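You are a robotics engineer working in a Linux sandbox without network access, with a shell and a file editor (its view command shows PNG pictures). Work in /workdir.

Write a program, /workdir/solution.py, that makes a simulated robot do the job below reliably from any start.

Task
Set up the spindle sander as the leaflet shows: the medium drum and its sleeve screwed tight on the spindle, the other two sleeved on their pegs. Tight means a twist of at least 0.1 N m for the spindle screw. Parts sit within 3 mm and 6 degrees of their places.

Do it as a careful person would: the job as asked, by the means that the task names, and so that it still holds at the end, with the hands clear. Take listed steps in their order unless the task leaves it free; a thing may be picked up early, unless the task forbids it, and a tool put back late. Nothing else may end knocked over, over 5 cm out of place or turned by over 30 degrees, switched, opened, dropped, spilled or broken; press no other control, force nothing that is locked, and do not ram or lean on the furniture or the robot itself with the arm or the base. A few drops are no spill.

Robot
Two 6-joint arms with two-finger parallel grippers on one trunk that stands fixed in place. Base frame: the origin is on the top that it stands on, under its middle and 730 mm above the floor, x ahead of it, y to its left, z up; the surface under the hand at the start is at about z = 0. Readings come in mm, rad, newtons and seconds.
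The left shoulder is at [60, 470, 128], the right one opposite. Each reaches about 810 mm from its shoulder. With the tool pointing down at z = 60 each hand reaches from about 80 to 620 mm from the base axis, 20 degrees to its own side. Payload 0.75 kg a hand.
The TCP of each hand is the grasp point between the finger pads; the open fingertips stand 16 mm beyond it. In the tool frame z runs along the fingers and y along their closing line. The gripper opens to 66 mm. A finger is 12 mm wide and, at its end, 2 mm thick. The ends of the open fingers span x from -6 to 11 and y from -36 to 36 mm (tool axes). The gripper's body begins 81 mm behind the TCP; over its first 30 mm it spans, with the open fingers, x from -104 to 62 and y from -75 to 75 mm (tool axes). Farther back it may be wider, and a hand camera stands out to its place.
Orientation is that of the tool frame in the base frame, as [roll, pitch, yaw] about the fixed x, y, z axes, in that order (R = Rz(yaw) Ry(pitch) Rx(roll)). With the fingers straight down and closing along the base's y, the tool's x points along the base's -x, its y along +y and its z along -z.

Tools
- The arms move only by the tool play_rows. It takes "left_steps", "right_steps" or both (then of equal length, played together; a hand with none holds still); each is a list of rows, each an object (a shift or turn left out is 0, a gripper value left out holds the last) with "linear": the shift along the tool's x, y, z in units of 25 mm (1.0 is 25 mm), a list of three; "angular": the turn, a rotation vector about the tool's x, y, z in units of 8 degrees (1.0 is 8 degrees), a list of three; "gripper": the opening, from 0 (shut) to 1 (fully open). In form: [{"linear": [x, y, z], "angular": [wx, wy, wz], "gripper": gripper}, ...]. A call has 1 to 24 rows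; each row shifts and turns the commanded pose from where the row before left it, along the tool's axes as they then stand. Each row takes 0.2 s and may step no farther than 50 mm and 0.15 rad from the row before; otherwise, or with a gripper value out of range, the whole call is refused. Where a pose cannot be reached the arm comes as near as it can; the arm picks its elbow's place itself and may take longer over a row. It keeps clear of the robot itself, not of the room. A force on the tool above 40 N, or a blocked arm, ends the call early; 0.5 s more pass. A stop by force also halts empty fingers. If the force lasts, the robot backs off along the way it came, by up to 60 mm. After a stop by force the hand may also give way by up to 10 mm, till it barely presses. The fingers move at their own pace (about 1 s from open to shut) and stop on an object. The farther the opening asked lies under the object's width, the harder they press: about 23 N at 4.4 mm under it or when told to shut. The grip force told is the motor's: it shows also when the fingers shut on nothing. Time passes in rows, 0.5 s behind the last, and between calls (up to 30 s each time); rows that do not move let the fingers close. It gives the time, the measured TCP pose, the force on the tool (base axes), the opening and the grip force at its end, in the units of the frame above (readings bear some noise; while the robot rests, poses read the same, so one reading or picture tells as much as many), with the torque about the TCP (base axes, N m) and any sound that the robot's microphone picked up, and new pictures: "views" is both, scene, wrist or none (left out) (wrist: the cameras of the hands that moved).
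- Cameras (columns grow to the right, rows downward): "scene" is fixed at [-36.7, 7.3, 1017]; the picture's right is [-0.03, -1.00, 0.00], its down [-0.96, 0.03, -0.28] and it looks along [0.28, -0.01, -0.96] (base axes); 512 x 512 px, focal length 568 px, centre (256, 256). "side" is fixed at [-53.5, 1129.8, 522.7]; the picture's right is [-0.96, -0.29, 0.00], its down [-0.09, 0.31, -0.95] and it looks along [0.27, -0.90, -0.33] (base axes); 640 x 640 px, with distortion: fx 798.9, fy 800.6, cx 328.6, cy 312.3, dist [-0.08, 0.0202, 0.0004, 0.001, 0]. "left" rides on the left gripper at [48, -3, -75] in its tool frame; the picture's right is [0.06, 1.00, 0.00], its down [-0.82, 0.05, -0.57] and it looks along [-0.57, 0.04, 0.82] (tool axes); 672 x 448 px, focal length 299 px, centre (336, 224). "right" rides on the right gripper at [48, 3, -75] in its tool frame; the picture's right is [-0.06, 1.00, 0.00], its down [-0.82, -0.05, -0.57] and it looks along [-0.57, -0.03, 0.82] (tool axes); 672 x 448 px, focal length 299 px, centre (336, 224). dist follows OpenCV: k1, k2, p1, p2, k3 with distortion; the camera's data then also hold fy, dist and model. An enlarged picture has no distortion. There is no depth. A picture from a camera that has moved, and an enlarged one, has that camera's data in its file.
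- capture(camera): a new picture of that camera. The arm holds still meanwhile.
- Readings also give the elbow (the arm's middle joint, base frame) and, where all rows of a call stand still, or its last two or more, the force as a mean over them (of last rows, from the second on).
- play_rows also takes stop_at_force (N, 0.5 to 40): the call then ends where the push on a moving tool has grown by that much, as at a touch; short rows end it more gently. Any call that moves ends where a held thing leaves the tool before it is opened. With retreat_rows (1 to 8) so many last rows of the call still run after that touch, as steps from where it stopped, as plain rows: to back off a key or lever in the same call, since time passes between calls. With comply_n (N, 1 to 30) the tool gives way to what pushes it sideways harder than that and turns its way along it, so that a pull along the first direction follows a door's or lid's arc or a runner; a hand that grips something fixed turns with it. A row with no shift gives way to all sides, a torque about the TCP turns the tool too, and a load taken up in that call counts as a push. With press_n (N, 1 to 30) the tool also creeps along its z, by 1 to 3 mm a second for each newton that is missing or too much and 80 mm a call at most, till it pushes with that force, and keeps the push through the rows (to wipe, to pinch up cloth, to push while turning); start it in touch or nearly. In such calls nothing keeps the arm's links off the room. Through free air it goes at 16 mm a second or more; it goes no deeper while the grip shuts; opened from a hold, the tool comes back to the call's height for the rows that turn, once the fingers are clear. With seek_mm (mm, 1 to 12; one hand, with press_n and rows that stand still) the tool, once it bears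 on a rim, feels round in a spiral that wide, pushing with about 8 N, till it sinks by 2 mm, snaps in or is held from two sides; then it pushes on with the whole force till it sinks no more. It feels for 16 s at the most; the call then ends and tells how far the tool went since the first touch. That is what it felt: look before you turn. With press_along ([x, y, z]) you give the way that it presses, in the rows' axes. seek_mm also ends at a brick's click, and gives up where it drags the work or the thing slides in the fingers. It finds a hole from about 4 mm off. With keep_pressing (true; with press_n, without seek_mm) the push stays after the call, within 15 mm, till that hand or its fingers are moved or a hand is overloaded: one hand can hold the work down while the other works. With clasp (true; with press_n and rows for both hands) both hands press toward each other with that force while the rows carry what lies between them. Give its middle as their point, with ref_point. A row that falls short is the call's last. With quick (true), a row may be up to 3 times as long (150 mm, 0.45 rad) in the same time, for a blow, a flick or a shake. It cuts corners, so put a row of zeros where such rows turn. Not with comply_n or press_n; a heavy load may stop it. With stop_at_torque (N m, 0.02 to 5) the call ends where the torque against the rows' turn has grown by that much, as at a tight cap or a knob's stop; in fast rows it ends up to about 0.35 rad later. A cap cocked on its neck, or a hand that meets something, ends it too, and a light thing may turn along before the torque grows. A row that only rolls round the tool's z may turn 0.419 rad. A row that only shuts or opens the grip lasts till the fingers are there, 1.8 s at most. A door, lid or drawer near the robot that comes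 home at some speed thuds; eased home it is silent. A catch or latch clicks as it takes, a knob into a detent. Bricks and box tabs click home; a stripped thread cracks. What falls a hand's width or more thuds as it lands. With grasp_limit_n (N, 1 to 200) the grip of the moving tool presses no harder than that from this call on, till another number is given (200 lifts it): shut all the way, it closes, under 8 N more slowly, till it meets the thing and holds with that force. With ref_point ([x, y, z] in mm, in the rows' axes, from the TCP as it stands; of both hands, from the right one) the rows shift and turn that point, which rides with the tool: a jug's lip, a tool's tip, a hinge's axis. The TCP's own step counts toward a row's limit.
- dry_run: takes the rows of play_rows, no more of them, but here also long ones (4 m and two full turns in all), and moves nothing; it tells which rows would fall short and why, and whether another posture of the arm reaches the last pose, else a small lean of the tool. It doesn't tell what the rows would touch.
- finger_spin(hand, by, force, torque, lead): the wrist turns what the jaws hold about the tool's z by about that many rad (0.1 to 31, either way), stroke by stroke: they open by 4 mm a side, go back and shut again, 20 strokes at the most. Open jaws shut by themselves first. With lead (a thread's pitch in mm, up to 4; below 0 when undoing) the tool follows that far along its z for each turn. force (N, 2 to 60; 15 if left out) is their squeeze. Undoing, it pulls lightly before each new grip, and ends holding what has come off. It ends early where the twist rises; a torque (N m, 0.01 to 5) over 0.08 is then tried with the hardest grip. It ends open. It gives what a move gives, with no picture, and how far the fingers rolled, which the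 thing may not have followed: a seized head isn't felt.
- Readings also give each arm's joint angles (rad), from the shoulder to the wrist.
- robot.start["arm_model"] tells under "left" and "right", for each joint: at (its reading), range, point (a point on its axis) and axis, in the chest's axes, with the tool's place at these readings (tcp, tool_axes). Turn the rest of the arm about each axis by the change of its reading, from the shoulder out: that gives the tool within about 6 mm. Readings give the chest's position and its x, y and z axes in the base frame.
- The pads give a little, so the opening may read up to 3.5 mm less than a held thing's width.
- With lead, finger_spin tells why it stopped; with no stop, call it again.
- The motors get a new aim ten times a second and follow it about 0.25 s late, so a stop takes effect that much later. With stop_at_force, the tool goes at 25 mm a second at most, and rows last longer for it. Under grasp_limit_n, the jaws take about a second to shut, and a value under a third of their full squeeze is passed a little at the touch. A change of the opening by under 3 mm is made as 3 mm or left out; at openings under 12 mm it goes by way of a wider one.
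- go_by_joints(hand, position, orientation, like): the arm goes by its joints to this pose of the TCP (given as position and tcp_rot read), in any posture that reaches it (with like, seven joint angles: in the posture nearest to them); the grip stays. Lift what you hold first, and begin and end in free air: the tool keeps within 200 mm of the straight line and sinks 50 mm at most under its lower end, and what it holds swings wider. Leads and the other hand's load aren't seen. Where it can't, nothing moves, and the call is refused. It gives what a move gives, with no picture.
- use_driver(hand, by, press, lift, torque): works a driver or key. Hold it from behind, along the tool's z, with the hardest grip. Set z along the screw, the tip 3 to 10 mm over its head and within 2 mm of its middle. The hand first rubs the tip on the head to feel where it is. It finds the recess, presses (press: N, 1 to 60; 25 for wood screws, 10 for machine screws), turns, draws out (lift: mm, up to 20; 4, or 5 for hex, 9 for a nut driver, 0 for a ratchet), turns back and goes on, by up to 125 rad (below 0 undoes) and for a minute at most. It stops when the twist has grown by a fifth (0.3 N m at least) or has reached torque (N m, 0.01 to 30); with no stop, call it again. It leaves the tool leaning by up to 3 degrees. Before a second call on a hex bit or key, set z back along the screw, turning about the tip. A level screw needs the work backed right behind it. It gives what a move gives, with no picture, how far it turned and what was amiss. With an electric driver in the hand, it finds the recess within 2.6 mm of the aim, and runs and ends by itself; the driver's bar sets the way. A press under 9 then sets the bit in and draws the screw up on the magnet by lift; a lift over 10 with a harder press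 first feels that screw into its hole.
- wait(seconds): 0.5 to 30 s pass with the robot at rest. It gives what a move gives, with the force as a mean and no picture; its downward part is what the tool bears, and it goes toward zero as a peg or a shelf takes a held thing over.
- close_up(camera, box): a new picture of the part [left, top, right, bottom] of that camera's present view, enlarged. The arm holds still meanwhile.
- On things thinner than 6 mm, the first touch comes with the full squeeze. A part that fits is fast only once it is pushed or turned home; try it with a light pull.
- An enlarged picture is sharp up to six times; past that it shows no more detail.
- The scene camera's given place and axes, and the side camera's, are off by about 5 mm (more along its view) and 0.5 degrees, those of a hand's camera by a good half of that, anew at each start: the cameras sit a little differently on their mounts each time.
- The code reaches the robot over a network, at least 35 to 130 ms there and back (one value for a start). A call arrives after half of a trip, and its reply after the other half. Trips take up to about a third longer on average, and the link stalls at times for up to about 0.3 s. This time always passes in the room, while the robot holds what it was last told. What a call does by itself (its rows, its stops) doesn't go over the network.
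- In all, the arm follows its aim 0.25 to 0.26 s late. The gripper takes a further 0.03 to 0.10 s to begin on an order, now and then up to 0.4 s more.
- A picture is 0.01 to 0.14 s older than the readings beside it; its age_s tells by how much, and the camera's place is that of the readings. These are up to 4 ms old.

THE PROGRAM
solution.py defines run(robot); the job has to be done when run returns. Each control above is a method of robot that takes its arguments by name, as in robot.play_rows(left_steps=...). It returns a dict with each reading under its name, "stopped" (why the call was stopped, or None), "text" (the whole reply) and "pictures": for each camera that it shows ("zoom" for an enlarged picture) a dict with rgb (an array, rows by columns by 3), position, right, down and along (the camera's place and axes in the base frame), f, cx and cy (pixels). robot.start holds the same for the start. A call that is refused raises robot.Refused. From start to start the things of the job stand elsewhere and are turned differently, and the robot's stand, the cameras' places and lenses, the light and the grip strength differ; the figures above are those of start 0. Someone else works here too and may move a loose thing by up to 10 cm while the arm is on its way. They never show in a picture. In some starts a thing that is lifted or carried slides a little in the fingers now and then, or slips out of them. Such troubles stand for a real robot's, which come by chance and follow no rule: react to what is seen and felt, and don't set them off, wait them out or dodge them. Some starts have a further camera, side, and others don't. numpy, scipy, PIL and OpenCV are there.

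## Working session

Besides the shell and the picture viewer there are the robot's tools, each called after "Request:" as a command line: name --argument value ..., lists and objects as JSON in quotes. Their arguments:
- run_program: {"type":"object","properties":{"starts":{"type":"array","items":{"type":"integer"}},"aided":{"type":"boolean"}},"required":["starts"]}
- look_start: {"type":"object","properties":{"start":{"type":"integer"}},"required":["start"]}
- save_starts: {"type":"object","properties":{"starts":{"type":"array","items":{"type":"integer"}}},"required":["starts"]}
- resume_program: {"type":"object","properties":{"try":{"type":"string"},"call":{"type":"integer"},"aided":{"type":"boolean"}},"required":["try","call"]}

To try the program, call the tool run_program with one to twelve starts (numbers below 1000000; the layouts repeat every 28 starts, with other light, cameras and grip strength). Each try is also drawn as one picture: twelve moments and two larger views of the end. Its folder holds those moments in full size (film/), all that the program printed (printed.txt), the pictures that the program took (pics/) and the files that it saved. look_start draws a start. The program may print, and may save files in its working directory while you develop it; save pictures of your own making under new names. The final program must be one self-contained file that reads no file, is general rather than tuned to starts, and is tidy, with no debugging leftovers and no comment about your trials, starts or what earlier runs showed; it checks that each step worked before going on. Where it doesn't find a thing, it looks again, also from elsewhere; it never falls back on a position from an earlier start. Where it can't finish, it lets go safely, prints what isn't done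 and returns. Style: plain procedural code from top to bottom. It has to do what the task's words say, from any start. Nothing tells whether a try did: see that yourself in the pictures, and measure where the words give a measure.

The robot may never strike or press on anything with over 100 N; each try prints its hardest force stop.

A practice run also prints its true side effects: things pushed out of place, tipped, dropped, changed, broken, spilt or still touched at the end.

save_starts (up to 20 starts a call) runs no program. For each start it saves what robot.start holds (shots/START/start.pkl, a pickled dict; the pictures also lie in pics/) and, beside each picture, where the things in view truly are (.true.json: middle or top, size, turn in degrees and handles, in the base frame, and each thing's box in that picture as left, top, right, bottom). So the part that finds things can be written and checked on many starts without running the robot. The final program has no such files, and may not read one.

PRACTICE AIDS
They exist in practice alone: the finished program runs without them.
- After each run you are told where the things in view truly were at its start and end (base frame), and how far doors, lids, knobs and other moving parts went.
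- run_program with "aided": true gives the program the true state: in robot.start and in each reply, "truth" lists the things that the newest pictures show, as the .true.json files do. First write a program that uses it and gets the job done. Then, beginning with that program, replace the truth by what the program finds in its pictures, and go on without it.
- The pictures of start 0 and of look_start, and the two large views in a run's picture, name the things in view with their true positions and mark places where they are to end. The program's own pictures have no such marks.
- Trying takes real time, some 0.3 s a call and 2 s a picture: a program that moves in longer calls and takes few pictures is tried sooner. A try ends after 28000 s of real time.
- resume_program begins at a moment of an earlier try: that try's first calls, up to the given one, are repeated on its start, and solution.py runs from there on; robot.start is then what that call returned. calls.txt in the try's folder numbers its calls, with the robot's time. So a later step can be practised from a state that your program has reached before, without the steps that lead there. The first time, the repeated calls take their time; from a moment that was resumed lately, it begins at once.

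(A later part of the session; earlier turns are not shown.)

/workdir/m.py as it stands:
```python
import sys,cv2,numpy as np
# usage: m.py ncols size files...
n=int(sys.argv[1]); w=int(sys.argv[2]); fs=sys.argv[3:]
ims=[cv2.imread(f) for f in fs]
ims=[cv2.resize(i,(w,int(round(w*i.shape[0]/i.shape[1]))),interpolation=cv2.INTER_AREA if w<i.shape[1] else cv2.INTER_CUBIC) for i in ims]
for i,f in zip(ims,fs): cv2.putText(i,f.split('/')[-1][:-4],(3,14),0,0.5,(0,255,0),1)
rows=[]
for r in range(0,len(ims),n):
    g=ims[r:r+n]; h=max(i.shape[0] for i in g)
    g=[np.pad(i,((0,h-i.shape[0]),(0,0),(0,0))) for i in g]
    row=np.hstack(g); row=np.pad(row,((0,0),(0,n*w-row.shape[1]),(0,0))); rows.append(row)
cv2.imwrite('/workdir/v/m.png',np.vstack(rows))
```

Request:
run_program --starts '[168,169,170,171,172,173,174,175,176,177,178,179]'

```text
start 168: the program ran to its end; ended at 758 s after 487 calls; force stops 0; side effects: none; picture: runs/048_start168/film.png
truly, at the start (base frame, mm): spindle sander middle [281.0, -39.0, 82.0], turned -89.0 degrees; bottom washer middle [354.0, 155.0, 23.0], turned -89.0 degrees; medium rubber drum middle [425.0, -25.0, 47.0], turned 12.0 degrees; medium sanding sleeve middle [309.0, 324.0, 47.0], turned -42.0 degrees; small rubber drum middle [164.0, -151.0, 47.0], turned 176.0 degrees; small sanding sleeve middle [293.0, -229.0, 47.0], turned 69.0 degrees; large rubber drum middle [180.0, -250.0, 47.0], turned 97.0 degrees; large sanding sleeve middle [416.0, -250.0, 47.0], turned -121.0 degrees; throat ring middle [347.0, 240.0, 26.0], turned -89.0 degrees; clamp disc middle [267.0, -320.0, 17.0], turned 31.0 degrees; spindle screw middle [266.0, 268.0, 16.0], turned 11.0 degrees; spindle sander board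 middle [321.0, -36.0, 12.0], turned -89.0 degrees; electric cross screwdriver middle [424.0, -374.0, 171.0], turned -89.0 degrees; way bar (green end pushed in: it drives in; red: o middle [420.0, -374.0, 120.0], slid to 5.0 (shut -5.0, open 5.0); spindle sander leaflet middle [600.0, 18.0, 133.0], turned -91.0 degrees; electric cross screwdriver shaft middle [425.0, -374.0, 67.0], turned to -0.0 degrees (shut 0.0, open 360.0)
truly, at the end (base frame, mm): spindle sander middle [281.0, -39.0, 82.0], turned -89.0 degrees; bottom washer middle [281.0, 9.0, 76.0], turned -95.0 degrees; medium rubber drum middle [280.0, 9.0, 114.0], turned 9.0 degrees; medium sanding sleeve middle [280.0, 9.0, 113.0], turned -53.0 degrees; small rubber drum middle [237.0, -129.0, 63.0], turned -159.0 degrees; small sanding sleeve middle [237.0, -129.0, 63.0], turned 36.0 degrees; large rubber drum middle [315.0, -128.0, 63.0], turned 116.0 degrees; large sanding sleeve middle [315.0, -128.0, 63.0], turned -123.0 degrees; throat ring middle [281.0, 8.0, 78.0], turned -73.0 degrees; clamp disc middle [280.0, 8.0, 153.0], turned -154.0 degrees; spindle screw middle [280.0, 9.0, 149.0], turned -134.0 degrees; electric cross screwdriver middle [424.0, -373.0, 171.0], turned -89.0 degrees; way bar (green end pushed in: it drives in; red: o middle [418.0, -374.0, 121.0], slid to 5.0 (shut -5.0, open 5.0); electric cross screwdriver shaft middle [422.0, -374.0, 67.0], turned to -2332.0 degrees (shut 0.0, open 360.0); tool block middle [422.0, -375.0, 47.0], turned -89.0 degrees
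truly, parts that move: way bar (green end pushed in: it drives in; red: o slides from -5 (shut) to 5 (open) mm: 5 at the start, 5 to 5 on the way, 5 at the end; electric cross screwdriver shaft turns from 0 (shut) to 360 (open) degrees: -0 at the start, -2332 to 0.1 on the way, -2332 at the end
The sander is set up.

start 169: the program ran to its end; ended at 761 s after 486 calls; force stops 0; side effects: none; picture: runs/048_start169/film.png
truly, at the start (base frame, mm): spindle sander middle [179.0, 50.0, 80.0], turned -80.0 degrees; bottom washer middle [358.0, 212.0, 23.0], turned -90.0 degrees; medium rubber drum middle [342.0, 46.0, 47.0], turned -95.0 degrees; medium sanding sleeve middle [234.0, 245.0, 47.0], turned -39.0 degrees; small rubber drum middle [164.0, -136.0, 47.0], turned -31.0 degrees; small sanding sleeve middle [283.0, -169.0, 47.0], turned -25.0 degrees; large rubber drum middle [234.0, -257.0, 47.0], turned 125.0 degrees; large sanding sleeve middle [357.0, -213.0, 47.0], turned 116.0 degrees; throat ring middle [354.0, 297.0, 26.0], turned -90.0 degrees; clamp disc middle [421.0, 18.0, 17.0], turned 1.0 degrees; spindle screw middle [410.0, 339.0, 16.0], turned -92.0 degrees; spindle sander board middle [322.0, 22.0, 12.0], turned -90.0 degrees; electric cross screwdriver middle [419.0, -318.0, 171.0], turned -90.0 degrees; way bar (green end pushed in: it drives in; red: o middle [414.0, -318.0, 120.0], slid to 5.0 (shut -5.0, open 5.0); spindle sander leaflet middle [613.0, -12.0, 133.0], turned -93.0 degrees; electric cross screwdriver shaft middle [420.0, -318.0, 67.0], turned to -0.0 degrees (shut 0.0, open 360.0)
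truly, at the end (base frame, mm): spindle sander middle [178.0, 50.0, 80.0], turned -80.0 degrees; bottom washer middle [171.0, 96.0, 74.0], turned -129.0 degrees; medium rubber drum middle [167.0, 96.0, 111.0], turned -60.0 degrees; medium sanding sleeve middle [167.0, 97.0, 111.0], turned 20.0 degrees; small rubber drum middle [150.0, -46.0, 59.0], turned 25.0 degrees; small sanding sleeve middle [150.0, -45.0, 59.0], turned -43.0 degrees; large rubber drum middle [227.0, -33.0, 64.0], turned 167.0 degrees; large sanding sleeve middle [226.0, -33.0, 64.0], turned 42.0 degrees; throat ring middle [170.0, 97.0, 76.0], turned -166.0 degrees; clamp disc middle [165.0, 96.0, 150.0], turned 23.0 degrees; spindle screw middle [165.0, 97.0, 147.0], turned -95.0 degrees; electric cross screwdriver middle [417.0, -317.0, 171.0], turned -92.0 degrees; way bar (green end pushed in: it drives in; red: o middle [412.0, -318.0, 121.0], slid to 5.0 (shut -5.0, open 5.0); electric cross screwdriver shaft middle [417.0, -318.0, 67.0], turned to -2376.0 degrees (shut 0.0, open 360.0); tool block middle [416.0, -318.0, 47.0], turned -90.0 degrees
truly, parts that move: way bar (green end pushed in: it drives in; red: o slides from -5 (shut) to 5 (open) mm: 5 at the start, 5 to 5 on the way, 5 at the end; electric cross screwdriver shaft turns from 0 (shut) to 360 (open) degrees: -0 at the start, -2376.2 to 0.1 on the way, -2376 at the end
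The sander is set up.

start 170: the program ran to its end; ended at 957 s after 605 calls; force stops 0; side effects: none; picture: runs/048_start170/film.png
truly, at the start (base frame, mm): spindle sander middle [208.0, 17.0, 80.0], turned 96.0 degrees; bottom washer middle [368.0, 205.0, 23.0], turned -85.0 degrees; medium rubber drum middle [288.0, 362.0, 47.0], turned 85.0 degrees; medium sanding sleeve middle [533.0, 383.0, 21.0], turned -87.0 degrees; small rubber drum middle [478.0, 116.0, 47.0], turned -100.0 degrees; small sanding sleeve middle [274.0, -272.0, 47.0], turned -48.0 degrees; large rubber drum middle [466.0, -74.0, 47.0], turned 118.0 degrees; large sanding sleeve middle [451.0, 13.0, 47.0], turned -38.0 degrees; throat ring middle [356.0, 289.0, 26.0], turned -85.0 degrees; clamp disc middle [369.0, -177.0, 17.0], turned 121.0 degrees; spindle screw middle [212.0, 220.0, 16.0], turned 129.0 degrees; spindle sander board middle [348.0, 13.0, 12.0], turned -85.0 degrees; electric cross screwdriver middle [474.0, -318.0, 171.0], turned -85.0 degrees; way bar (green end pushed in: it drives in; red: o middle [469.0, -318.0, 120.0], slid to 5.0 (shut -5.0, open 5.0); electric cross screwdriver shaft middle [475.0, -318.0, 67.0], turned to -0.0 degrees (shut 0.0, open 360.0); tool block middle [475.0, -318.0, 47.0], turned -85.0 degrees
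truly, at the end (base frame, mm): spindle sander middle [208.0, 17.0, 80.0], turned 95.0 degrees; bottom washer middle [213.0, -30.0, 74.0], turned 9.0 degrees; medium rubber drum middle [211.0, -30.0, 112.0], turned 173.0 degrees; medium sanding sleeve middle [211.0, -30.0, 111.0], turned 52.0 degrees; small rubber drum middle [245.0, 111.0, 63.0], turned -49.0 degrees; small sanding sleeve middle [245.0, 111.0, 63.0], turned -64.0 degrees; large rubber drum middle [169.0, 103.0, 60.0], turned 118.0 degrees; large sanding sleeve middle [169.0, 103.0, 59.0], turned -74.0 degrees; throat ring middle [212.0, -30.0, 76.0], turned -15.0 degrees; clamp disc middle [209.0, -30.0, 151.0], turned 141.0 degrees; spindle screw middle [209.0, -30.0, 147.0], turned -117.0 degrees; electric cross screwdriver middle [473.0, -321.0, 171.0], turned -86.0 degrees; way bar (green end pushed in: it drives in; red: o middle [468.0, -321.0, 121.0], slid to 5.0 (shut -5.0, open 5.0); electric cross screwdriver shaft middle [472.0, -319.0, 67.0], turned to -2680.8 degrees (shut 0.0, open 360.0); tool block middle [472.0, -319.0, 47.0], turned -86.0 degrees
truly, parts that move: way bar (green end pushed in: it drives in; red: o slides from -5 (shut) to 5 (open) mm: 5 at the start, 5 to 5 on the way, 5 at the end; electric cross screwdriver shaft turns from 0 (shut) to 360 (open) degrees: -0 at the start, -2680.9 to 0.2 on the way, -2680.8 at the end
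The sander is set up.

start 171: the program ran to its end; ended at 446 s after 248 calls; force stops 0; side effects: none; picture: runs/048_start171/film.png
truly, at the start (base frame, mm): spindle sander middle [227.0, 38.0, 82.0], turned -105.0 degrees; bottom washer middle [393.0, 162.0, 23.0], turned -92.0 degrees; medium rubber drum middle [484.0, 331.0, 47.0], turned -163.0 degrees; medium sanding sleeve middle [463.0, -9.0, 47.0], turned -157.0 degrees; small rubber drum middle [370.0, -353.0, 47.0], turned -63.0 degrees; small sanding sleeve middle [337.0, -158.0, 47.0], turned 133.0 degrees; large rubber drum middle [442.0, -134.0, 47.0], turned 59.0 degrees; large sanding sleeve middle [470.0, -237.0, 47.0], turned -157.0 degrees; throat ring middle [391.0, 247.0, 26.0], turned -92.0 degrees; clamp disc middle [231.0, -207.0, 17.0], turned -158.0 degrees; spindle screw middle [472.0, -77.0, 16.0], turned 20.0 degrees; spindle sander board middle [351.0, -26.0, 12.0], turned -92.0 degrees; electric cross screwdriver middle [436.0, -370.0, 171.0], turned -92.0 degrees; way bar (green end pushed in: it drives in; red: o middle [431.0, -370.0, 120.0], slid to 5.0 (shut -5.0, open 5.0); tool block middle [437.0, -370.0, 47.0], turned -92.0 degrees; spindle sander leaflet middle [653.0, 13.0, 133.0], turned -91.0 degrees
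truly, at the end (base frame, mm): spindle sander middle [227.0, 38.0, 82.0], turned -105.0 degrees; bottom washer middle [240.0, 84.0, 77.0], turned -13.0 degrees; medium rubber drum middle [240.0, 84.0, 114.0], turned 163.0 degrees; medium sanding sleeve middle [240.0, 84.0, 114.0], turned -166.0 degrees; small rubber drum middle [370.0, -353.0, 47.0], turned -63.0 degrees; small sanding sleeve middle [350.0, -87.0, 47.0], turned 140.0 degrees; large rubber drum middle [442.0, -134.0, 47.0], turned 59.0 degrees; large sanding sleeve middle [470.0, -237.0, 47.0], turned -157.0 degrees; throat ring middle [240.0, 83.0, 78.0], turned -83.0 degrees; clamp disc middle [231.0, -207.0, 17.0], turned -158.0 degrees; spindle screw middle [472.0, -77.0, 16.0], turned 20.0 degrees; electric cross screwdriver middle [436.0, -369.0, 171.0], turned -93.0 degrees; way bar (green end pushed in: it drives in; red: o middle [431.0, -369.0, 120.0], slid to 5.0 (shut -5.0, open 5.0); electric cross screwdriver shaft middle [437.0, -370.0, 67.0], turned to 0.5 degrees (shut 0.0, open 360.0); tool block middle [437.0, -370.0, 47.0], turned -92.0 degrees
truly, parts that move: way bar (green end pushed in: it drives in; red: o slides from -5 (shut) to 5 (open) mm: 5 at the start, 5 to 5 on the way, 5 at the end; electric cross screwdriver shaft turns from 0 (shut) to 360 (open) degrees: 0.2 at the start, 0.1 to 0.5 on the way, 0.5 at the end
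Not done: clamp disc, screw, tighten, large drum, small drum, large sleeve, small sleeve

start 172: the program ran to its end; ended at 831 s after 527 calls; force stops 0; side effects: none; picture: runs/048_start172/film.png
truly, at the start (base frame, mm): spindle sander middle [248.0, -7.0, 80.0], turned 10.0 degrees; bottom washer middle [398.0, 193.0, 23.0], turned -90.0 degrees; medium rubber drum middle [265.0, 207.0, 47.0], turned -83.0 degrees; medium sanding sleeve middle [506.0, 361.0, 47.0], turned 67.0 degrees; small rubber drum middle [457.0, 113.0, 47.0], turned -137.0 degrees; small sanding sleeve middle [281.0, -271.0, 47.0], turned -147.0 degrees; large rubber drum middle [485.0, 10.0, 47.0], turned 7.0 degrees; large sanding sleeve middle [413.0, -218.0, 47.0], turned -144.0 degrees; throat ring middle [394.0, 278.0, 26.0], turned -90.0 degrees; clamp disc middle [224.0, -224.0, 17.0], turned -21.0 degrees; spindle screw middle [506.0, 218.0, 16.0], turned 3.0 degrees; spindle sander board middle [362.0, 3.0, 12.0], turned -90.0 degrees; electric cross screwdriver middle [459.0, -337.0, 171.0], turned -90.0 degrees; way bar (green end pushed in: it drives in; red: o middle [455.0, -337.0, 120.0], slid to 5.0 (shut -5.0, open 5.0); electric cross screwdriver shaft middle [460.0, -337.0, 67.0], turned to -0.0 degrees (shut 0.0, open 360.0); spindle sander leaflet middle [671.0, 36.0, 133.0], turned -93.0 degrees
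truly, at the end (base frame, mm): spindle sander middle [248.0, -7.0, 80.0], turned 10.0 degrees; bottom washer middle [202.0, -15.0, 73.0], turned -127.0 degrees; medium rubber drum middle [201.0, -15.0, 111.0], turned -118.0 degrees; medium sanding sleeve middle [201.0, -14.0, 110.0], turned 9.0 degrees; small rubber drum middle [345.0, -35.0, 63.0], turned 179.0 degrees; small sanding sleeve middle [345.0, -35.0, 63.0], turned -71.0 degrees; large rubber drum middle [331.0, 39.0, 63.0], turned -101.0 degrees; large sanding sleeve middle [331.0, 39.0, 62.0], turned -50.0 degrees; throat ring middle [202.0, -15.0, 75.0], turned -139.0 degrees; clamp disc middle [200.0, -15.0, 150.0], turned 98.0 degrees; spindle screw middle [200.0, -15.0, 146.0], turned -163.0 degrees; electric cross screwdriver middle [460.0, -339.0, 171.0], turned -90.0 degrees; way bar (green end pushed in: it drives in; red: o middle [454.0, -338.0, 121.0], slid to 5.0 (shut -5.0, open 5.0); electric cross screwdriver shaft middle [459.0, -338.0, 67.0], turned to -2372.5 degrees (shut 0.0, open 360.0); tool block middle [458.0, -337.0, 47.0], turned -90.0 degrees
truly, parts that move: way bar (green end pushed in: it drives in; red: o slides from -5 (shut) to 5 (open) mm: 5 at the start, 5 to 5 on the way, 5 at the end; electric cross screwdriver shaft turns from 0 (shut) to 360 (open) degrees: -0 at the start, -2372.5 to 0.5 on the way, -2372.5 at the end
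The sander is set up.

start 173: the program ran to its end; ended at 816 s after 524 calls; force stops 0; side effects: none; picture: runs/048_start173/film.png
truly, at the start (base frame, mm): spindle sander middle [296.0, -50.0, 82.0], turned -90.0 degrees; bottom washer middle [370.0, 143.0, 23.0], turned -90.0 degrees; medium rubber drum middle [448.0, 207.0, 47.0], turned 113.0 degrees; medium sanding sleeve middle [433.0, 43.0, 47.0], turned 38.0 degrees; small rubber drum middle [131.0, -75.0, 13.0], turned -89.0 degrees; small sanding sleeve middle [206.0, -228.0, 47.0], turned -10.0 degrees; large rubber drum middle [470.0, -140.0, 47.0], turned -156.0 degrees; large sanding sleeve middle [331.0, -300.0, 47.0], turned 9.0 degrees; throat ring middle [364.0, 228.0, 26.0], turned -90.0 degrees; clamp disc middle [469.0, -257.0, 17.0], turned 78.0 degrees; spindle screw middle [234.0, 138.0, 16.0], turned -113.0 degrees; spindle sander board middle [336.0, -47.0, 12.0], turned -90.0 degrees; electric cross screwdriver middle [437.0, -386.0, 171.0], turned -90.0 degrees; way bar (green end pushed in: it drives in; red: o middle [433.0, -386.0, 120.0], slid to 5.0 (shut -5.0, open 5.0); spindle sander leaflet middle [625.0, -168.0, 133.0], turned -87.0 degrees; electric cross screwdriver shaft middle [438.0, -386.0, 67.0], turned to -0.0 degrees (shut 0.0, open 360.0)
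truly, at the end (base frame, mm): spindle sander middle [296.0, -50.0, 82.0], turned -90.0 degrees; bottom washer middle [296.0, -2.0, 76.0], turned 174.0 degrees; medium rubber drum middle [296.0, -2.0, 114.0], turned 81.0 degrees; medium sanding sleeve middle [296.0, -2.0, 113.0], turned 6.0 degrees; small rubber drum middle [252.0, -139.0, 63.0], turned -36.0 degrees; small sanding sleeve middle [251.0, -139.0, 63.0], turned -59.0 degrees; large rubber drum middle [328.0, -140.0, 63.0], turned -126.0 degrees; large sanding sleeve middle [329.0, -140.0, 63.0], turned 65.0 degrees; throat ring middle [296.0, -2.0, 78.0], turned 134.0 degrees; clamp disc middle [296.0, -3.0, 153.0], turned 159.0 degrees; spindle screw middle [296.0, -2.0, 149.0], turned -109.0 degrees; electric cross screwdriver middle [431.0, -384.0, 171.0], turned -91.0 degrees; way bar (green end pushed in: it drives in; red: o middle [427.0, -385.0, 120.0], slid to 5.0 (shut -5.0, open 5.0); electric cross screwdriver shaft middle [433.0, -386.0, 67.0], turned to -2398.8 degrees (shut 0.0, open 360.0); tool block middle [434.0, -386.0, 47.0], turned -90.0 degrees
truly, parts that move: way bar (green end pushed in: it drives in; red: o slides from -5 (shut) to 5 (open) mm: 5 at the start, 5 to 5 on the way, 5 at the end; electric cross screwdriver shaft turns from 0 (shut) to 360 (open) degrees: -0 at the start, -2398.9 to -0 on the way, -2398.8 at the end
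The sander is set up.

start 174: the program ran to its end; ended at 868 s after 528 calls; force stops 0; side effects: none; picture: runs/048_start174/film.png
truly, at the start (base frame, mm): spindle sander middle [184.0, 66.0, 82.0], turned 70.0 degrees; bottom washer middle [360.0, 187.0, 23.0], turned -90.0 degrees; medium rubber drum middle [431.0, 150.0, 47.0], turned 28.0 degrees; medium sanding sleeve middle [440.0, 45.0, 47.0], turned -3.0 degrees; small rubber drum middle [228.0, -177.0, 47.0], turned -3.0 degrees; small sanding sleeve middle [299.0, -268.0, 47.0], turned 28.0 degrees; large rubber drum middle [427.0, -87.0, 47.0], turned -121.0 degrees; large sanding sleeve middle [338.0, -339.0, 47.0], turned 167.0 degrees; throat ring middle [354.0, 272.0, 26.0], turned -90.0 degrees; clamp disc middle [179.0, -244.0, 17.0], turned -26.0 degrees; spindle screw middle [455.0, 364.0, 16.0], turned 61.0 degrees; spindle sander board middle [327.0, -3.0, 12.0], turned -90.0 degrees; electric cross screwdriver middle [430.0, -343.0, 171.0], turned -90.0 degrees; way bar (green end pushed in: it drives in; red: o middle [425.0, -343.0, 121.0], slid to 5.0 (shut -5.0, open 5.0); spindle sander leaflet middle [617.0, 47.0, 133.0], turned -92.0 degrees; electric cross screwdriver shaft middle [430.0, -342.0, 67.0], turned to -0.0 degrees (shut 0.0, open 360.0)
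truly, at the end (base frame, mm): spindle sander middle [184.0, 66.0, 82.0], turned 70.0 degrees; bottom washer middle [169.0, 23.0, 75.0], turned -94.0 degrees; medium rubber drum middle [165.0, 22.0, 112.0], turned 47.0 degrees; medium sanding sleeve middle [164.0, 22.0, 111.0], turned 31.0 degrees; small rubber drum middle [260.0, 135.0, 72.0], turned -64.0 degrees; small sanding sleeve middle [260.0, 135.0, 71.0], turned -145.0 degrees; large rubber drum middle [188.0, 162.0, 64.0], turned 28.0 degrees; large sanding sleeve middle [188.0, 162.0, 64.0], turned -161.0 degrees; throat ring middle [168.0, 22.0, 76.0], turned -84.0 degrees; clamp disc middle [161.0, 22.0, 151.0], turned -12.0 degrees; spindle screw middle [161.0, 21.0, 147.0], turned -97.0 degrees; electric cross screwdriver middle [425.0, -344.0, 171.0], turned -89.0 degrees; way bar (green end pushed in: it drives in; red: o middle [420.0, -344.0, 121.0], slid to 5.0 (shut -5.0, open 5.0); electric cross screwdriver shaft middle [424.0, -343.0, 67.0], turned to -2418.4 degrees (shut 0.0, open 360.0); tool block middle [424.0, -343.0, 47.0], turned -89.0 degrees
truly, parts that move: way bar (green end pushed in: it drives in; red: o slides from -5 (shut) to 5 (open) mm: 5 at the start, 5 to 5 on the way, 5 at the end; electric cross screwdriver shaft turns from 0 (shut) to 360 (open) degrees: -0 at the start, -2418.4 to -0 on the way, -2418.4 at the end
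The sander is set up.

start 175: the program ran to its end; ended at 1227 s after 712 calls; force stops 0; side effects: none; picture: runs/048_start175/film.png
truly, at the start (base frame, mm): spindle sander middle [291.0, 53.0, 82.0], turned -90.0 degrees; bottom washer middle [366.0, 245.0, 23.0], turned -90.0 degrees; medium rubber drum middle [479.0, 388.0, 47.0], turned -174.0 degrees; medium sanding sleeve middle [453.0, 98.0, 47.0], turned 73.0 degrees; small rubber drum middle [180.0, 86.0, 47.0], turned 88.0 degrees; small sanding sleeve middle [354.0, -286.0, 47.0], turned -91.0 degrees; large rubber drum middle [447.0, -21.0, 47.0], turned -172.0 degrees; large sanding sleeve middle [279.0, -182.0, 47.0], turned -34.0 degrees; throat ring middle [361.0, 330.0, 26.0], turned -90.0 degrees; clamp disc middle [459.0, -92.0, 17.0], turned 140.0 degrees; spindle screw middle [429.0, 150.0, 16.0], turned 49.0 degrees; electric cross screwdriver middle [430.0, -284.0, 171.0], turned -90.0 degrees; way bar (green end pushed in: it drives in; red: o middle [426.0, -284.0, 120.0], slid to 5.0 (shut -5.0, open 5.0); electric cross screwdriver shaft middle [431.0, -285.0, 67.0], turned to -0.0 degrees (shut 0.0, open 360.0); tool block middle [431.0, -285.0, 47.0], turned -90.0 degrees; spindle sander board middle [331.0, 55.0, 12.0], turned -90.0 degrees
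truly, at the end (base frame, mm): spindle sander middle [291.0, 53.0, 82.0], turned -90.0 degrees; bottom washer middle [291.0, 100.0, 76.0], turned -66.0 degrees; medium rubber drum middle [290.0, 100.0, 114.0], turned 142.0 degrees; medium sanding sleeve middle [291.0, 101.0, 113.0], turned 90.0 degrees; small rubber drum middle [246.0, -37.0, 63.0], turned 69.0 degrees; small sanding sleeve middle [247.0, -36.0, 63.0], turned -51.0 degrees; large rubber drum middle [323.0, -37.0, 63.0], turned -114.0 degrees; large sanding sleeve middle [324.0, -37.0, 63.0], turned -21.0 degrees; throat ring middle [291.0, 101.0, 78.0], turned -91.0 degrees; clamp disc middle [290.0, 100.0, 153.0], turned -165.0 degrees; spindle screw middle [291.0, 100.0, 149.0], turned -110.0 degrees; electric cross screwdriver middle [425.0, -283.0, 171.0], turned -90.0 degrees; way bar (green end pushed in: it drives in; red: o middle [421.0, -284.0, 120.0], slid to 5.0 (shut -5.0, open 5.0); electric cross screwdriver shaft middle [427.0, -285.0, 67.0], turned to -2416.5 degrees (shut 0.0, open 360.0); tool block middle [427.0, -285.0, 47.0], turned -89.0 degrees
truly, parts that move: way bar (green end pushed in: it drives in; red: o slides from -5 (shut) to 5 (open) mm: 5 at the start, 5 to 5 on the way, 5 at the end; electric cross screwdriver shaft turns from 0 (shut) to 360 (open) degrees: -0 at the start, -2416.5 to 0.1 on the way, -2416.5 at the end
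The sander is set up.

start 176: the program ran to its end; ended at 832 s after 513 calls; force stops 0; side effects: none; picture: runs/048_start176/film.png
truly, at the start (base frame, mm): spindle sander middle [343.0, -47.0, 82.0], turned -89.0 degrees; bottom washer middle [414.0, 146.0, 23.0], turned -89.0 degrees; medium rubber drum middle [315.0, 231.0, 47.0], turned 139.0 degrees; medium sanding sleeve middle [498.0, 34.0, 47.0], turned -132.0 degrees; small rubber drum middle [301.0, -339.0, 47.0], turned 46.0 degrees; small sanding sleeve middle [175.0, -201.0, 15.0], turned 91.0 degrees; large rubber drum middle [467.0, -218.0, 47.0], turned 177.0 degrees; large sanding sleeve middle [386.0, -371.0, 47.0], turned -161.0 degrees; throat ring middle [408.0, 231.0, 26.0], turned -89.0 degrees; clamp disc middle [440.0, -299.0, 17.0], turned -172.0 degrees; spindle screw middle [534.0, -38.0, 16.0], turned 4.0 degrees; spindle sander board middle [383.0, -44.0, 12.0], turned -89.0 degrees; electric cross screwdriver middle [487.0, -382.0, 171.0], turned -89.0 degrees; way bar (green end pushed in: it drives in; red: o middle [482.0, -382.0, 120.0], slid to 5.0 (shut -5.0, open 5.0); electric cross screwdriver shaft middle [488.0, -382.0, 67.0], turned to -0.0 degrees (shut 0.0, open 360.0); tool block middle [488.0, -383.0, 47.0], turned -89.0 degrees
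truly, at the end (base frame, mm): spindle sander middle [343.0, -47.0, 82.0], turned -89.0 degrees; bottom washer middle [342.0, 0.0, 76.0], turned -66.0 degrees; medium rubber drum middle [342.0, 0.0, 114.0], turned -173.0 degrees; medium sanding sleeve middle [342.0, 0.0, 113.0], turned -142.0 degrees; small rubber drum middle [299.0, -137.0, 63.0], turned 91.0 degrees; small sanding sleeve middle [299.0, -136.0, 63.0], turned -35.0 degrees; large rubber drum middle [375.0, -137.0, 63.0], turned -139.0 degrees; large sanding sleeve middle [376.0, -136.0, 63.0], turned -103.0 degrees; throat ring middle [342.0, 0.0, 78.0], turned -99.0 degrees; clamp disc middle [342.0, 0.0, 153.0], turned -43.0 degrees; spindle screw middle [342.0, 0.0, 149.0], turned -80.0 degrees; electric cross screwdriver middle [480.0, -380.0, 171.0], turned -90.0 degrees; way bar (green end pushed in: it drives in; red: o middle [476.0, -381.0, 120.0], slid to 5.0 (shut -5.0, open 5.0); electric cross screwdriver shaft middle [483.0, -382.0, 67.0], turned to -2354.9 degrees (shut 0.0, open 360.0); tool block middle [483.0, -383.0, 47.0], turned -89.0 degrees
truly, parts that move: way bar (green end pushed in: it drives in; red: o slides from -5 (shut) to 5 (open) mm: 5 at the start, 5 to 5 on the way, 5 at the end; electric cross screwdriver shaft turns from 0 (shut) to 360 (open) degrees: -0 at the start, -2354.9 to 0.3 on the way, -2354.9 at the end
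The sander is set up.

start 177: the program ran to its end; ended at 1047 s after 629 calls; force stops 2, the hardest at 54 N; side effects: none; picture: runs/048_start177/film.png
truly, at the start (base frame, mm): spindle sander middle [298.0, 33.0, 82.0], turned -90.0 degrees; bottom washer middle [373.0, 225.0, 23.0], turned -90.0 degrees; medium rubber drum middle [320.0, 384.0, 47.0], turned -97.0 degrees; medium sanding sleeve middle [425.0, 48.0, 47.0], turned 174.0 degrees; small rubber drum middle [140.0, -46.0, 13.0], turned 90.0 degrees; small sanding sleeve middle [262.0, -213.0, 47.0], turned -69.0 degrees; large rubber drum middle [444.0, -79.0, 47.0], turned -54.0 degrees; large sanding sleeve middle [466.0, -174.0, 47.0], turned 158.0 degrees; throat ring middle [368.0, 310.0, 26.0], turned -90.0 degrees; clamp disc middle [344.0, -157.0, 17.0], turned 177.0 degrees; spindle screw middle [508.0, 350.0, 4.0], turned -69.0 degrees; electric cross screwdriver middle [437.0, -305.0, 171.0], turned -90.0 degrees; way bar (green end pushed in: it drives in; red: o middle [432.0, -305.0, 120.0], slid to 5.0 (shut -5.0, open 5.0); tool block middle [438.0, -305.0, 47.0], turned -90.0 degrees; spindle sander board middle [338.0, 35.0, 12.0], turned -90.0 degrees; spindle sander leaflet middle [626.0, 92.0, 133.0], turned -90.0 degrees
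truly, at the end (base frame, mm): spindle sander middle [298.0, 32.0, 82.0], turned -90.0 degrees; bottom washer middle [299.0, 80.0, 76.0], turned -51.0 degrees; medium rubber drum middle [299.0, 80.0, 114.0], turned -128.0 degrees; medium sanding sleeve middle [298.0, 80.0, 113.0], turned 131.0 degrees; small rubber drum middle [253.0, -58.0, 63.0], turned -37.0 degrees; small sanding sleeve middle [253.0, -57.0, 63.0], turned -98.0 degrees; large rubber drum middle [330.0, -58.0, 63.0], turned -43.0 degrees; large sanding sleeve middle [331.0, -58.0, 63.0], turned 179.0 degrees; throat ring middle [298.0, 79.0, 78.0], turned -91.0 degrees; clamp disc middle [299.0, 80.0, 153.0], turned -65.0 degrees; spindle screw middle [298.0, 80.0, 149.0], turned 179.0 degrees; electric cross screwdriver middle [437.0, -304.0, 171.0], turned -90.0 degrees; way bar (green end pushed in: it drives in; red: o middle [431.0, -304.0, 121.0], slid to 5.0 (shut -5.0, open 5.0); tool block middle [435.0, -305.0, 47.0], turned -90.0 degrees
truly, parts that move: way bar (green end pushed in: it drives in; red: o slides from -5 (shut) to 5 (open) mm: 5 at the start, 5 to 5 on the way, 5 at the end; electric cross screwdriver shaft turns from 0 (shut) to 360 (open) degrees: -0 at the start, -2379.4 to -0 on the way, -2379.4 at the end
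The sander is set up.

start 178: the program ran to its end; ended at 863 s after 555 calls; force stops 0; side effects: none; picture: runs/048_start178/film.png
truly, at the start (base frame, mm): spindle sander middle [229.0, 40.0, 79.0], turned -157.0 degrees; bottom washer middle [423.0, 176.0, 23.0], turned -90.0 degrees; medium rubber drum middle [466.0, -77.0, 47.0], turned -115.0 degrees; medium sanding sleeve middle [462.0, 361.0, 47.0], turned -15.0 degrees; small rubber drum middle [532.0, -68.0, 47.0], turned 43.0 degrees; small sanding sleeve middle [405.0, -309.0, 47.0], turned -170.0 degrees; large rubber drum middle [487.0, 98.0, 47.0], turned -83.0 degrees; large sanding sleeve middle [407.0, -236.0, 47.0], turned -122.0 degrees; throat ring middle [418.0, 261.0, 26.0], turned -90.0 degrees; clamp disc middle [225.0, -141.0, 15.0], turned -168.0 degrees; spindle screw middle [363.0, 305.0, 16.0], turned 156.0 degrees; spindle sander board middle [388.0, -14.0, 12.0], turned -90.0 degrees; electric cross screwdriver middle [487.0, -354.0, 171.0], turned -90.0 degrees; way bar (green end pushed in: it drives in; red: o middle [482.0, -354.0, 120.0], slid to 5.0 (shut -5.0, open 5.0); electric cross screwdriver shaft middle [488.0, -354.0, 67.0], turned to -0.0 degrees (shut 0.0, open 360.0); tool block middle [488.0, -354.0, 47.0], turned -90.0 degrees
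truly, at the end (base frame, mm): spindle sander middle [228.0, 40.0, 79.0], turned -157.0 degrees; bottom washer middle [273.0, 59.0, 75.0], turned -115.0 degrees; medium rubber drum middle [271.0, 59.0, 113.0], turned -73.0 degrees; medium sanding sleeve middle [271.0, 59.0, 112.0], turned -62.0 degrees; small rubber drum middle [130.0, 45.0, 56.0], turned 133.0 degrees; small sanding sleeve middle [129.0, 45.0, 55.0], turned -15.0 degrees; large rubber drum middle [160.0, -24.0, 57.0], turned -53.0 degrees; large sanding sleeve middle [160.0, -25.0, 57.0], turned 164.0 degrees; throat ring middle [272.0, 59.0, 77.0], turned -126.0 degrees; clamp disc middle [269.0, 59.0, 152.0], turned 105.0 degrees; spindle screw middle [269.0, 59.0, 148.0], turned -115.0 degrees; electric cross screwdriver middle [485.0, -357.0, 171.0], turned -91.0 degrees; way bar (green end pushed in: it drives in; red: o middle [480.0, -356.0, 120.0], slid to 5.0 (shut -5.0, open 5.0); electric cross screwdriver shaft middle [486.0, -355.0, 67.0], turned to -2397.4 degrees (shut 0.0, open 360.0); tool block middle [486.0, -354.0, 47.0], turned -90.0 degrees
truly, parts that move: way bar (green end pushed in: it drives in; red: o slides from -5 (shut) to 5 (open) mm: 5 at the start, 5 to 5 on the way, 5 at the end; electric cross screwdriver shaft turns from 0 (shut) to 360 (open) degrees: -0 at the start, -2397.4 to 0.1 on the way, -2397.4 at the end
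The sander is set up.

start 179: the program ran to its end; ended at 906 s after 547 calls; force stops 0; side effects: none; picture: runs/048_start179/film.png
truly, at the start (base frame, mm): spindle sander middle [220.0, -119.0, 80.0], turned 21.0 degrees; bottom washer middle [350.0, 100.0, 23.0], turned -88.0 degrees; medium rubber drum middle [422.0, 264.0, 47.0], turned 47.0 degrees; medium sanding sleeve middle [434.0, -64.0, 47.0], turned 140.0 degrees; small rubber drum middle [281.0, -339.0, 47.0], turned 151.0 degrees; small sanding sleeve middle [170.0, -298.0, 47.0], turned 115.0 degrees; large rubber drum middle [430.0, -325.0, 47.0], turned -102.0 degrees; large sanding sleeve middle [346.0, -324.0, 47.0], turned 106.0 degrees; throat ring middle [342.0, 185.0, 26.0], turned -88.0 degrees; clamp disc middle [271.0, -398.0, 17.0], turned -81.0 degrees; spindle screw middle [298.0, 125.0, 16.0], turned -161.0 degrees; electric cross screwdriver middle [432.0, -427.0, 171.0], turned -88.0 degrees; spindle sander board middle [322.0, -91.0, 12.0], turned -88.0 degrees; tool block middle [434.0, -427.0, 47.0], turned -88.0 degrees; spindle sander leaflet middle [620.0, -24.0, 133.0], turned -87.0 degrees
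truly, at the end (base frame, mm): spindle sander middle [220.0, -119.0, 80.0], turned 21.0 degrees; bottom washer middle [176.0, -136.0, 74.0], turned -61.0 degrees; medium rubber drum middle [174.0, -136.0, 111.0], turned -121.0 degrees; medium sanding sleeve middle [175.0, -137.0, 111.0], turned 166.0 degrees; small rubber drum middle [320.0, -130.0, 63.0], turned 76.0 degrees; small sanding sleeve middle [320.0, -130.0, 63.0], turned -39.0 degrees; large rubber drum middle [293.0, -58.0, 63.0], turned 30.0 degrees; large sanding sleeve middle [293.0, -58.0, 62.0], turned -86.0 degrees; throat ring middle [176.0, -136.0, 75.0], turned -27.0 degrees; clamp disc middle [173.0, -135.0, 150.0], turned -69.0 degrees; spindle screw middle [174.0, -136.0, 147.0], turned -132.0 degrees; electric cross screwdriver middle [432.0, -424.0, 171.0], turned -88.0 degrees; way bar (green end pushed in: it drives in; red: o middle [426.0, -426.0, 121.0], slid to 5.0 (shut -5.0, open 5.0); tool block middle [429.0, -427.0, 47.0], turned -88.0 degrees
truly, parts that move: way bar (green end pushed in: it drives in; red: o slides from -5 (shut) to 5 (open) mm: 5 at the start, 5 to 5 on the way, 5 at the end; electric cross screwdriver shaft turns from 0 (shut) to 360 (open) degrees: -0 at the start, -2333.6 to -0 on the way, -2333.4 at the end
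The sander is set up.
```

```bash
cd /workdir; ./lgs 048_start171 "clamp disc" "zzzz" 190 | head -50; echo; grep -n "=====" runs/048_start175/printed.txt | cut -c1-60 | tr '\n' ';'; echo; grep -n -i "=====\|stop" runs/048_start177/printed.txt | cut -c1-140
```

```text
===== clamp disc 0 323.2
sander [0.98 0.98 0.55]
  scores clamp disc [ 25. 283. -11.  96.  23.] [   5.  478. -416.   16.   64.] [   5.  497. -240.   28.   43.]
survey 330.1 large drum [ 438. -134.   47.  100.] small sleeve [ 333. -158.   47.  100.] small drum [ 361. -359.   48.   98.] screw [468. -77.  17.  15.] clamp disc [283. -11.  96.  23.]
plan clamp disc 31.9 left 45 330.1 [  0.     0.     1.   477.65 288.94  12.  ]
  part clamp disc 60 0.76 [ 222.55 -204.22   16.7 ] [-0.49  2.27 -0.34] [ 0.   -0.01  1.  ] [0.76]
  shifts {'clamp disc': 221}
plan clamp disc 8.9 right -15 354.4 
  part clamp disc 61 0.74 [ 223.31 -203.66    6.39] [  0.75   0.55 -10.3 ] [ 0.   -0.01  1.  ] [0.74]
  shifts {'small sleeve': 3, 'clamp disc': 10}
no plan clamp disc
plan small sleeve 7.1 right 0 377.2 [  0.     0.     1.   343.15 -86.17  12.  ]
  part small sleeve 62 0.88 [ 329.44 -158.54   46.91] [-0.85 -0.79 -0.21] [0.01 0.   1.  ] [0.88]
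  shifts {'large drum': 3, 'small sleeve': 1}
  part small sleeve 63 0.9 [ 329.51 -157.53   46.61] [-0.36  0.78  0.01] [0.01 0.   1.  ] [0.9]
  part small sleeve 64 0.88 [ 330.   -157.24   47.09] [0.49 0.29 0.49] [0.01 0.   1.  ] [0.88]
  pick miss [-1.11  1.27  0.35]
  at grasp [-1.68  0.91 -0.22] [ 0.8 -1.1  1.3] 405.0
  width -1.3 7.5
  held small sleeve 65 0.9 [1.71 0.   0.43] [ 0.03 -1.87 -0.  ] y -0.03
put down small sleeve [343.15 -86.17  12.  ] [0. 0. 1.] 0.5573057131310164
===== clamp disc 1 421.4
no plan clamp disc
  part clamp disc 66 0.95 [ 223.66 -204.45   16.29] [0.88 0.8  0.45] [ 0.01 -0.    1.  ] [0.95]
  shifts {'clamp disc': 10}
plan clamp disc 8.9 right -15 426.9 
  part clamp disc 67 0.83 [ 224.47 -205.35    6.89] [ 0.82 -0.89 -9.4 ] [-0.19  0.06  0.98] [0.68 0.83]
  shifts {'clamp disc': 10}
no plan clamp disc
```

```bash
cd /workdir && cat src/h_plan.py
```

```text
# ---------------------------------------------------------------- choosing a hand and a grasp

def grasp_pose(name, lean):
    """The tool's pose in a part's frame when it holds the part at that lean."""
    axes = pointing_down(0, lean)
    return frame(axes, THINGS[name].grip * UP - axes @ THINGS[name].pad)


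def tip_level(tool, opening=0):
    """The height of the fingertips' lowest corner."""
    return carry(tool, FINGER_TIP + [[x, y * (opening / 2 + 2), 0] for x in (-5, 5) for y in (-1, 1)])[:, 2].min()


def way_out(tool):
    """The steepest direction in which the tool can leave a part that lies between its fingers."""
    return unit(UP - tool[:3, 1] * tool[2, 1])


def way_back(tool):
    """The direction in which the tool backs off a part so that its camera keeps that in view."""
    return -tool[:3, 2] if tool[2, 0] < 0 else way_out(tool)


def foot_level(name, pose):
    """The height of a part's lowest point."""
    part, slant = THINGS[name], np.hypot(*pose[:2, 2])
    rims = [(0, SHANK_RADIUS), (SHANK_LENGTH, part.r)] if name == 'screw' else [(0, part.r), (part.h, part.r)]
    return min(pose[2, 3] + z * pose[2, 2] - radius * slant for z, radius in rims)


def off_the_ground(name, pose, tool):
    """A grasp raised so that the fingertips stay above what the part lies or leans on."""
    floor = foot_level(name, pose)
    if name == 'washer' and abs(floor - BOARD_TOP - STANDS[name][2]) < 4:
        floor = BOARD_TOP
    if 0.4 < abs(pose[2, 2]) < 0.96 and floor < BOARD_TOP / 2:
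        floor += BOARD_TOP
    low = floor + 0.3 - tip_level(tool, opening_for(name) * (abs(tool[2, 1]) > 0.1))
    return shifted(tool, max(low, 0) / way_out(tool)[2] * way_out(tool))


def opening_for(name):
    return 34 if name == 'screw' else min(FULL_OPENING, 2 * THINGS[name].r + 18)


def release_level(name, grasp):
    """The level on the sander at which a part is let go."""
    return max(PARTS[name].seat[2], PARTS[name].stop - tip_level(invert(grasp)))


def pose_cost(solids, hand, tool, heights, shape):
    """How awkward the poses at these heights above a tool pose are; infinite if one cannot be taken."""
    joints = [joints_of(hand, shifted(tool, height * way_out(tool))) for height in heights]
    room = min(joint_room(q) for q in joints)
    if room < 0.02:
        return np.inf
    gaps = np.min([room_to(solids, hand, q, shape) for q in joints], axis=0)
    ends = carry(tool, shape[:FINGER_END_POINTS, :3])
    for back, half, row in zip(solids.back[:SURFACES], solids.half, gaps):
        if carry(back, ends)[:, 2].min() > half[2] - 6:
            row[:FINGER_END_POINTS] = np.inf
    gaps = gaps.min(1)
    if gaps.min() < -4:
        return np.inf
    crowding = 8 / (np.clip(gaps, 0, 30) + 2) - 0.25 - 2 * np.minimum(gaps, 0)
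    failures = sum(other == hand and np.abs(q - joints[0]).max() < 0.25 for other, q in solids.shunned)
    return 0.3 / (min(room, 0.5) + 0.05) + crowding.sum() + 0.1 * abs(joints[0][5]) + 2 * failures ** 2


def shun(cell, arm, tool):
    """Notes a pose at which something went wrong, so that other ways are preferred."""
    log('shun', arm.hand)  #DBG
    cell.shunned.append((arm.hand, joints_of(arm.hand, tool)))


def best_pick(solids, hand, name, pose, lean):
    """The cost, the part's pose and the tool's pose of the best way to take a part at that lean."""
    part, shape = PARTS[name], hand_shape(opening_for(name))
    ends = [pose] if name in ('screw', 'clamp disc') else [pose, pose @ frame(about_y(np.pi), part.h * UP)]
    choices = [(np.inf, None, None)]
    for end in ends:
        for heading in np.arctan2(-end[2, 1], -end[2, 0]) + HEADINGS:
            turned = end @ frame(about_z(heading))
            tool = turned @ grasp_pose(name, lean)
            if tool[2, 2] < -np.cos(52 * DEG) and abs(tool[2, 1]) < (0.51 if part.h > 30 else 0.13):
                tool = off_the_ground(name, turned, tool)
                cost = pose_cost(solids, hand, tool, (0, 25, 60), shape) + 2 * (1 + tool[2, 2]) + 7.5 * abs(tool[2, 1])
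                choices.append((cost + 1.0 * (cost < np.inf and headroom(hand, tool) < 90), turned, tool))
    return min(choices, key=lambda choice: choice[0])


def headroom(hand, tool, way=UP):
    """How far the tool can go one way from a pose, up to 100 mm."""
    return next((h for h in range(100, 0, -10) if joint_room(joints_of(hand, shifted(tool, h * way))) > 0), 0)


def look_pose(solids, hand, tool):
    """The pose backed off from a grasp, from which the camera overlooks the part and what is round it."""
    way, shape = way_back(tool), hand_shape(FULL_OPENING)
    poses = [shifted(tool, rise * way_out(tool) + (100 - rise) * way) for rise in (0, 25, 50)]
    poses += [shifted(tool, height * way_out(tool)) for height in (80, 70)]
    costs = [pose_cost(solids, hand, pose, (0,), shape) + i for i, pose in enumerate(poses)]
    return poses[np.argmin(costs)] if min(costs) < np.inf else shifted(tool, 60 * way_out(tool))


def best_seat(cell, solids, arm, name, grasp):
    """The cost and the held part's pose of the best heading at which to fit it with the sander in view."""
    part, shape = PARTS[name], hand_shape(2 * PARTS[name].r + 5)
    level = release_level(name, grasp)
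    heights = np.linspace(0, max(part.entry + 35 - level, 50), 3)
    pic = Record(**{**vars(arm.camera), 'free': arm.camera.free.copy(), 'held': (name, invert(arm.mount) @ grasp)})
    mask_fingers(pic, arm.mount, 2 * part.r)
    seats = [seat_pose(cell.sander, name, level) @ frame(about_z(heading)) for heading in HEADINGS]
    choices = [(pose_cost(solids, arm.hand, seat @ invert(grasp), heights, shape), seat) for seat in seats]
    best = np.inf, None
    for cost, seat in sorted(choices, key=lambda choice: choice[0]):
        if cost < best[0]:
            views = [seat @ frame(origin=(part.entry + h - level) * UP) @ invert(grasp) @ arm.mount for h in (-5, 20)]
            count = min(len(visible_edges(pic, invert(view) @ cell.sander, lambda eye: sander_edges(eye, cell.fitted)))
                        for view in views)
            DBG.count = count  #DBG
            if count > 34 and cost + (45 / count) ** 4 < best[0]:
                best = cost + (45 / count) ** 4, seat
    return best


def fitting_leans(name):
    """The leans at which a part may be fitted, each with its cost. At these the camera sees its lower end."""
    if name == 'screw':
        return [(lean * DEG, abs(lean + 50) / 10) for lean in (-62, -58, -54, -50, -46, -42)]
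    if PARTS[name].h > 30:
        return [(lean * DEG, abs(lean) / 12) for lean in (-60, -52, -45, -30, 0, 8, 15, 22, 30)]
    return [(lean * DEG, abs(lean) / 7) for lean in (-30, -22, -15, -8, 0, 8, 15, 22, 30)]


def fitting_ways(cell, solids, name):
    """The arms and leans with which a part can be fitted, each with its cost, the cheapest first."""
    ways = [(cost + best_seat(cell, solids, arm, name, invert(grasp_pose(name, lean)))[0], arm, lean)
            for arm in cell.arms for lean, cost in fitting_leans(name)]
    return sorted((way for way in ways if way[0] < np.inf), key=lambda way: way[0])


def plan_pick(solids, ways, name, pose):
    """The cheapest of the ways, with the pick from a pose counted in; the cost is infinite if there is none."""
    best = Record(cost=np.inf)
    for cost, arm, lean in ways:
        if cost + 0.5 < best.cost:
            pick_cost, turned, tool = best_pick(solids, arm.hand, name, pose, lean)
            if cost + pick_cost < best.cost:
                best = Record(cost=cost + pick_cost, arm=arm, pose=turned, tool=tool, lean=lean, rest=None)
    return best


def rough_picks(cell, solids, pose):
    """For each arm the best way to take the screw by its middle, any way round, only to move it."""
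    shape, picks = hand_shape(opening_for('screw')), []
    pose = pose @ frame(about_z(np.arctan2(-pose[2, 1], -pose[2, 0])))
    for arm in cell.arms:
        choices = []
        for heading, lean, aside in product(np.arctan2(pose[1, 2], pose[0, 2]) + HEADINGS, ROUGH_LEANS, (0, -3.5, 3.5)):
            axes = pointing_down(heading, lean)
            pad = np.add(PARTS['screw'].pad, [aside - 1, 0, 0])
            tool = off_the_ground('screw', pose, frame(axes, middle_of('screw', pose) - axes @ pad))
            askew = abs(np.sin(2 * angle_between(axes[:, 1], pose[:3, 2])))
            cost = pose_cost(solids, arm.hand, tool, (0, 25, 60), shape) + 3 * (askew + abs(lean)) + abs(aside) / 5
            choices.append(Record(cost=AWKWARD + cost, arm=arm, pose=pose, tool=tool, lean=lean))
        picks.append(min(choices, key=lambda choice: choice.cost))
    return picks


def free_spots(cell, solids, name):
    """Places on the board that are clear of everything, spread well apart, the most open first."""
    reach = np.subtract(BOARD_HALF, 40)
    spots = carry(cell.board, [(x, y, 0) for x in np.linspace(-reach[0], reach[0], 13)
                               for y in np.linspace(-reach[1], reach[1], 37)])
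    room = np.minimum(distances(solids, spots + 5 * UP)[2:].min(0) - THINGS[name].r, 70)
    chosen = []
    for i in np.argsort(np.linalg.norm(spots - REST_NEAR, axis=1) / 20 - room):
        if room[i] > 18 and all(np.linalg.norm(spots[i] - spot) > 50 for spot in chosen):
            chosen.append(spots[i])
    return chosen


def rests_at(name, spot, lying):
    """The poses in which a part can be set down on a spot, in groups that differ only by a turn about its axis."""
    if not lying:
        return [[resting(name, spot, spot[2], heading) for heading in HEADINGS]]
    tilt = SCREW_TILT if name == 'screw' else np.pi / 2
    return [[resting(name, spot, spot[2], heading, tilt) @ frame(about_z(spin)) for spin in (0, np.pi)]
            for heading in HEADINGS[::2]]


def rest_cost(solids, hand, name, grasp, rest):
    tool = rest @ invert(grasp)
    if tool[2, 2] > 0.01:
        return np.inf
    shape = hand_shape(opening_for(name), name if name == 'driver' else None, grasp)
    return pose_cost(solids, hand, tool, (0, 25, 50), shape) + 2 * (1 + tool[2, 2])


def rest_choices(cell, solids, name, away_from=None):
    """Groups of poses in which a part could be set down, each with what that costs in itself."""
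    spots = [spot for spot in free_spots(cell, solids, name)
             if away_from is None or np.linalg.norm(spot - away_from) > 150]
    standing = [(0, group) for spot in spots[:24] for group in rests_at(name, spot, False)]
    lying = [(3 * (name != 'screw'), group) for spot in spots[:12] for group in rests_at(name, spot, True)]
    return lying if name in ('screw', 'driver') else standing + lying if PARTS[name].h > 30 else standing


def plan_move(cell, name, away_from=None):
    """The cheapest way to take a part to its seat or, if that is awkward, to a rest from which it is easier.

    With away_from, the part is only to be cleared from that place.
    """
    solids, pose = solids_of(cell, but=name), cell.parts[name]
    ways = fitting_ways(cell, solids, name)
    best = plan_pick(solids, ways if away_from is None else [], name, pose)
    if best.cost < AWKWARD:
        return best
    most = 135 if name == 'screw' else 90 if PARTS[name].h > 30 else 45
    picks = [plan_pick(solids, [(AWKWARD / 2, arm, lean * DEG)], name, pose)
             for arm in cell.arms for lean in range(-most, most + 1, 15)]
    picks += rough_picks(cell, solids, pose) if name == 'screw' else []
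    for extra, group in rest_choices(cell, solids, name, away_from):
        choices = [(extra + pick.cost + rest_cost(solids, pick.arm.hand, name, invert(pick.tool) @ pick.pose, rest),
                    pick, rest) for pick in picks if extra + pick.cost + 2.5 < best.cost for rest in group]
        cost, pick, rest = min(choices, key=lambda choice: choice[0], default=(np.inf, None, None))
        if cost + 1.5 < best.cost:
            cost += plan_pick(solids, ways, name, rest).cost
            if cost < best.cost:
                best = Record(**{**vars(pick), 'cost': cost, 'rest': rest})
    return best
```

```bash
cd /workdir && python3 m.py 4 420 runs/048_start171/d060_part.jpg runs/048_start171/d061_part.jpg runs/048_start171/d066_part.jpg runs/048_start171/d067_part.jpg; grep -n "survey" runs/048_start171/printed.txt | cut -c1-420
```

```text
(no output)
```

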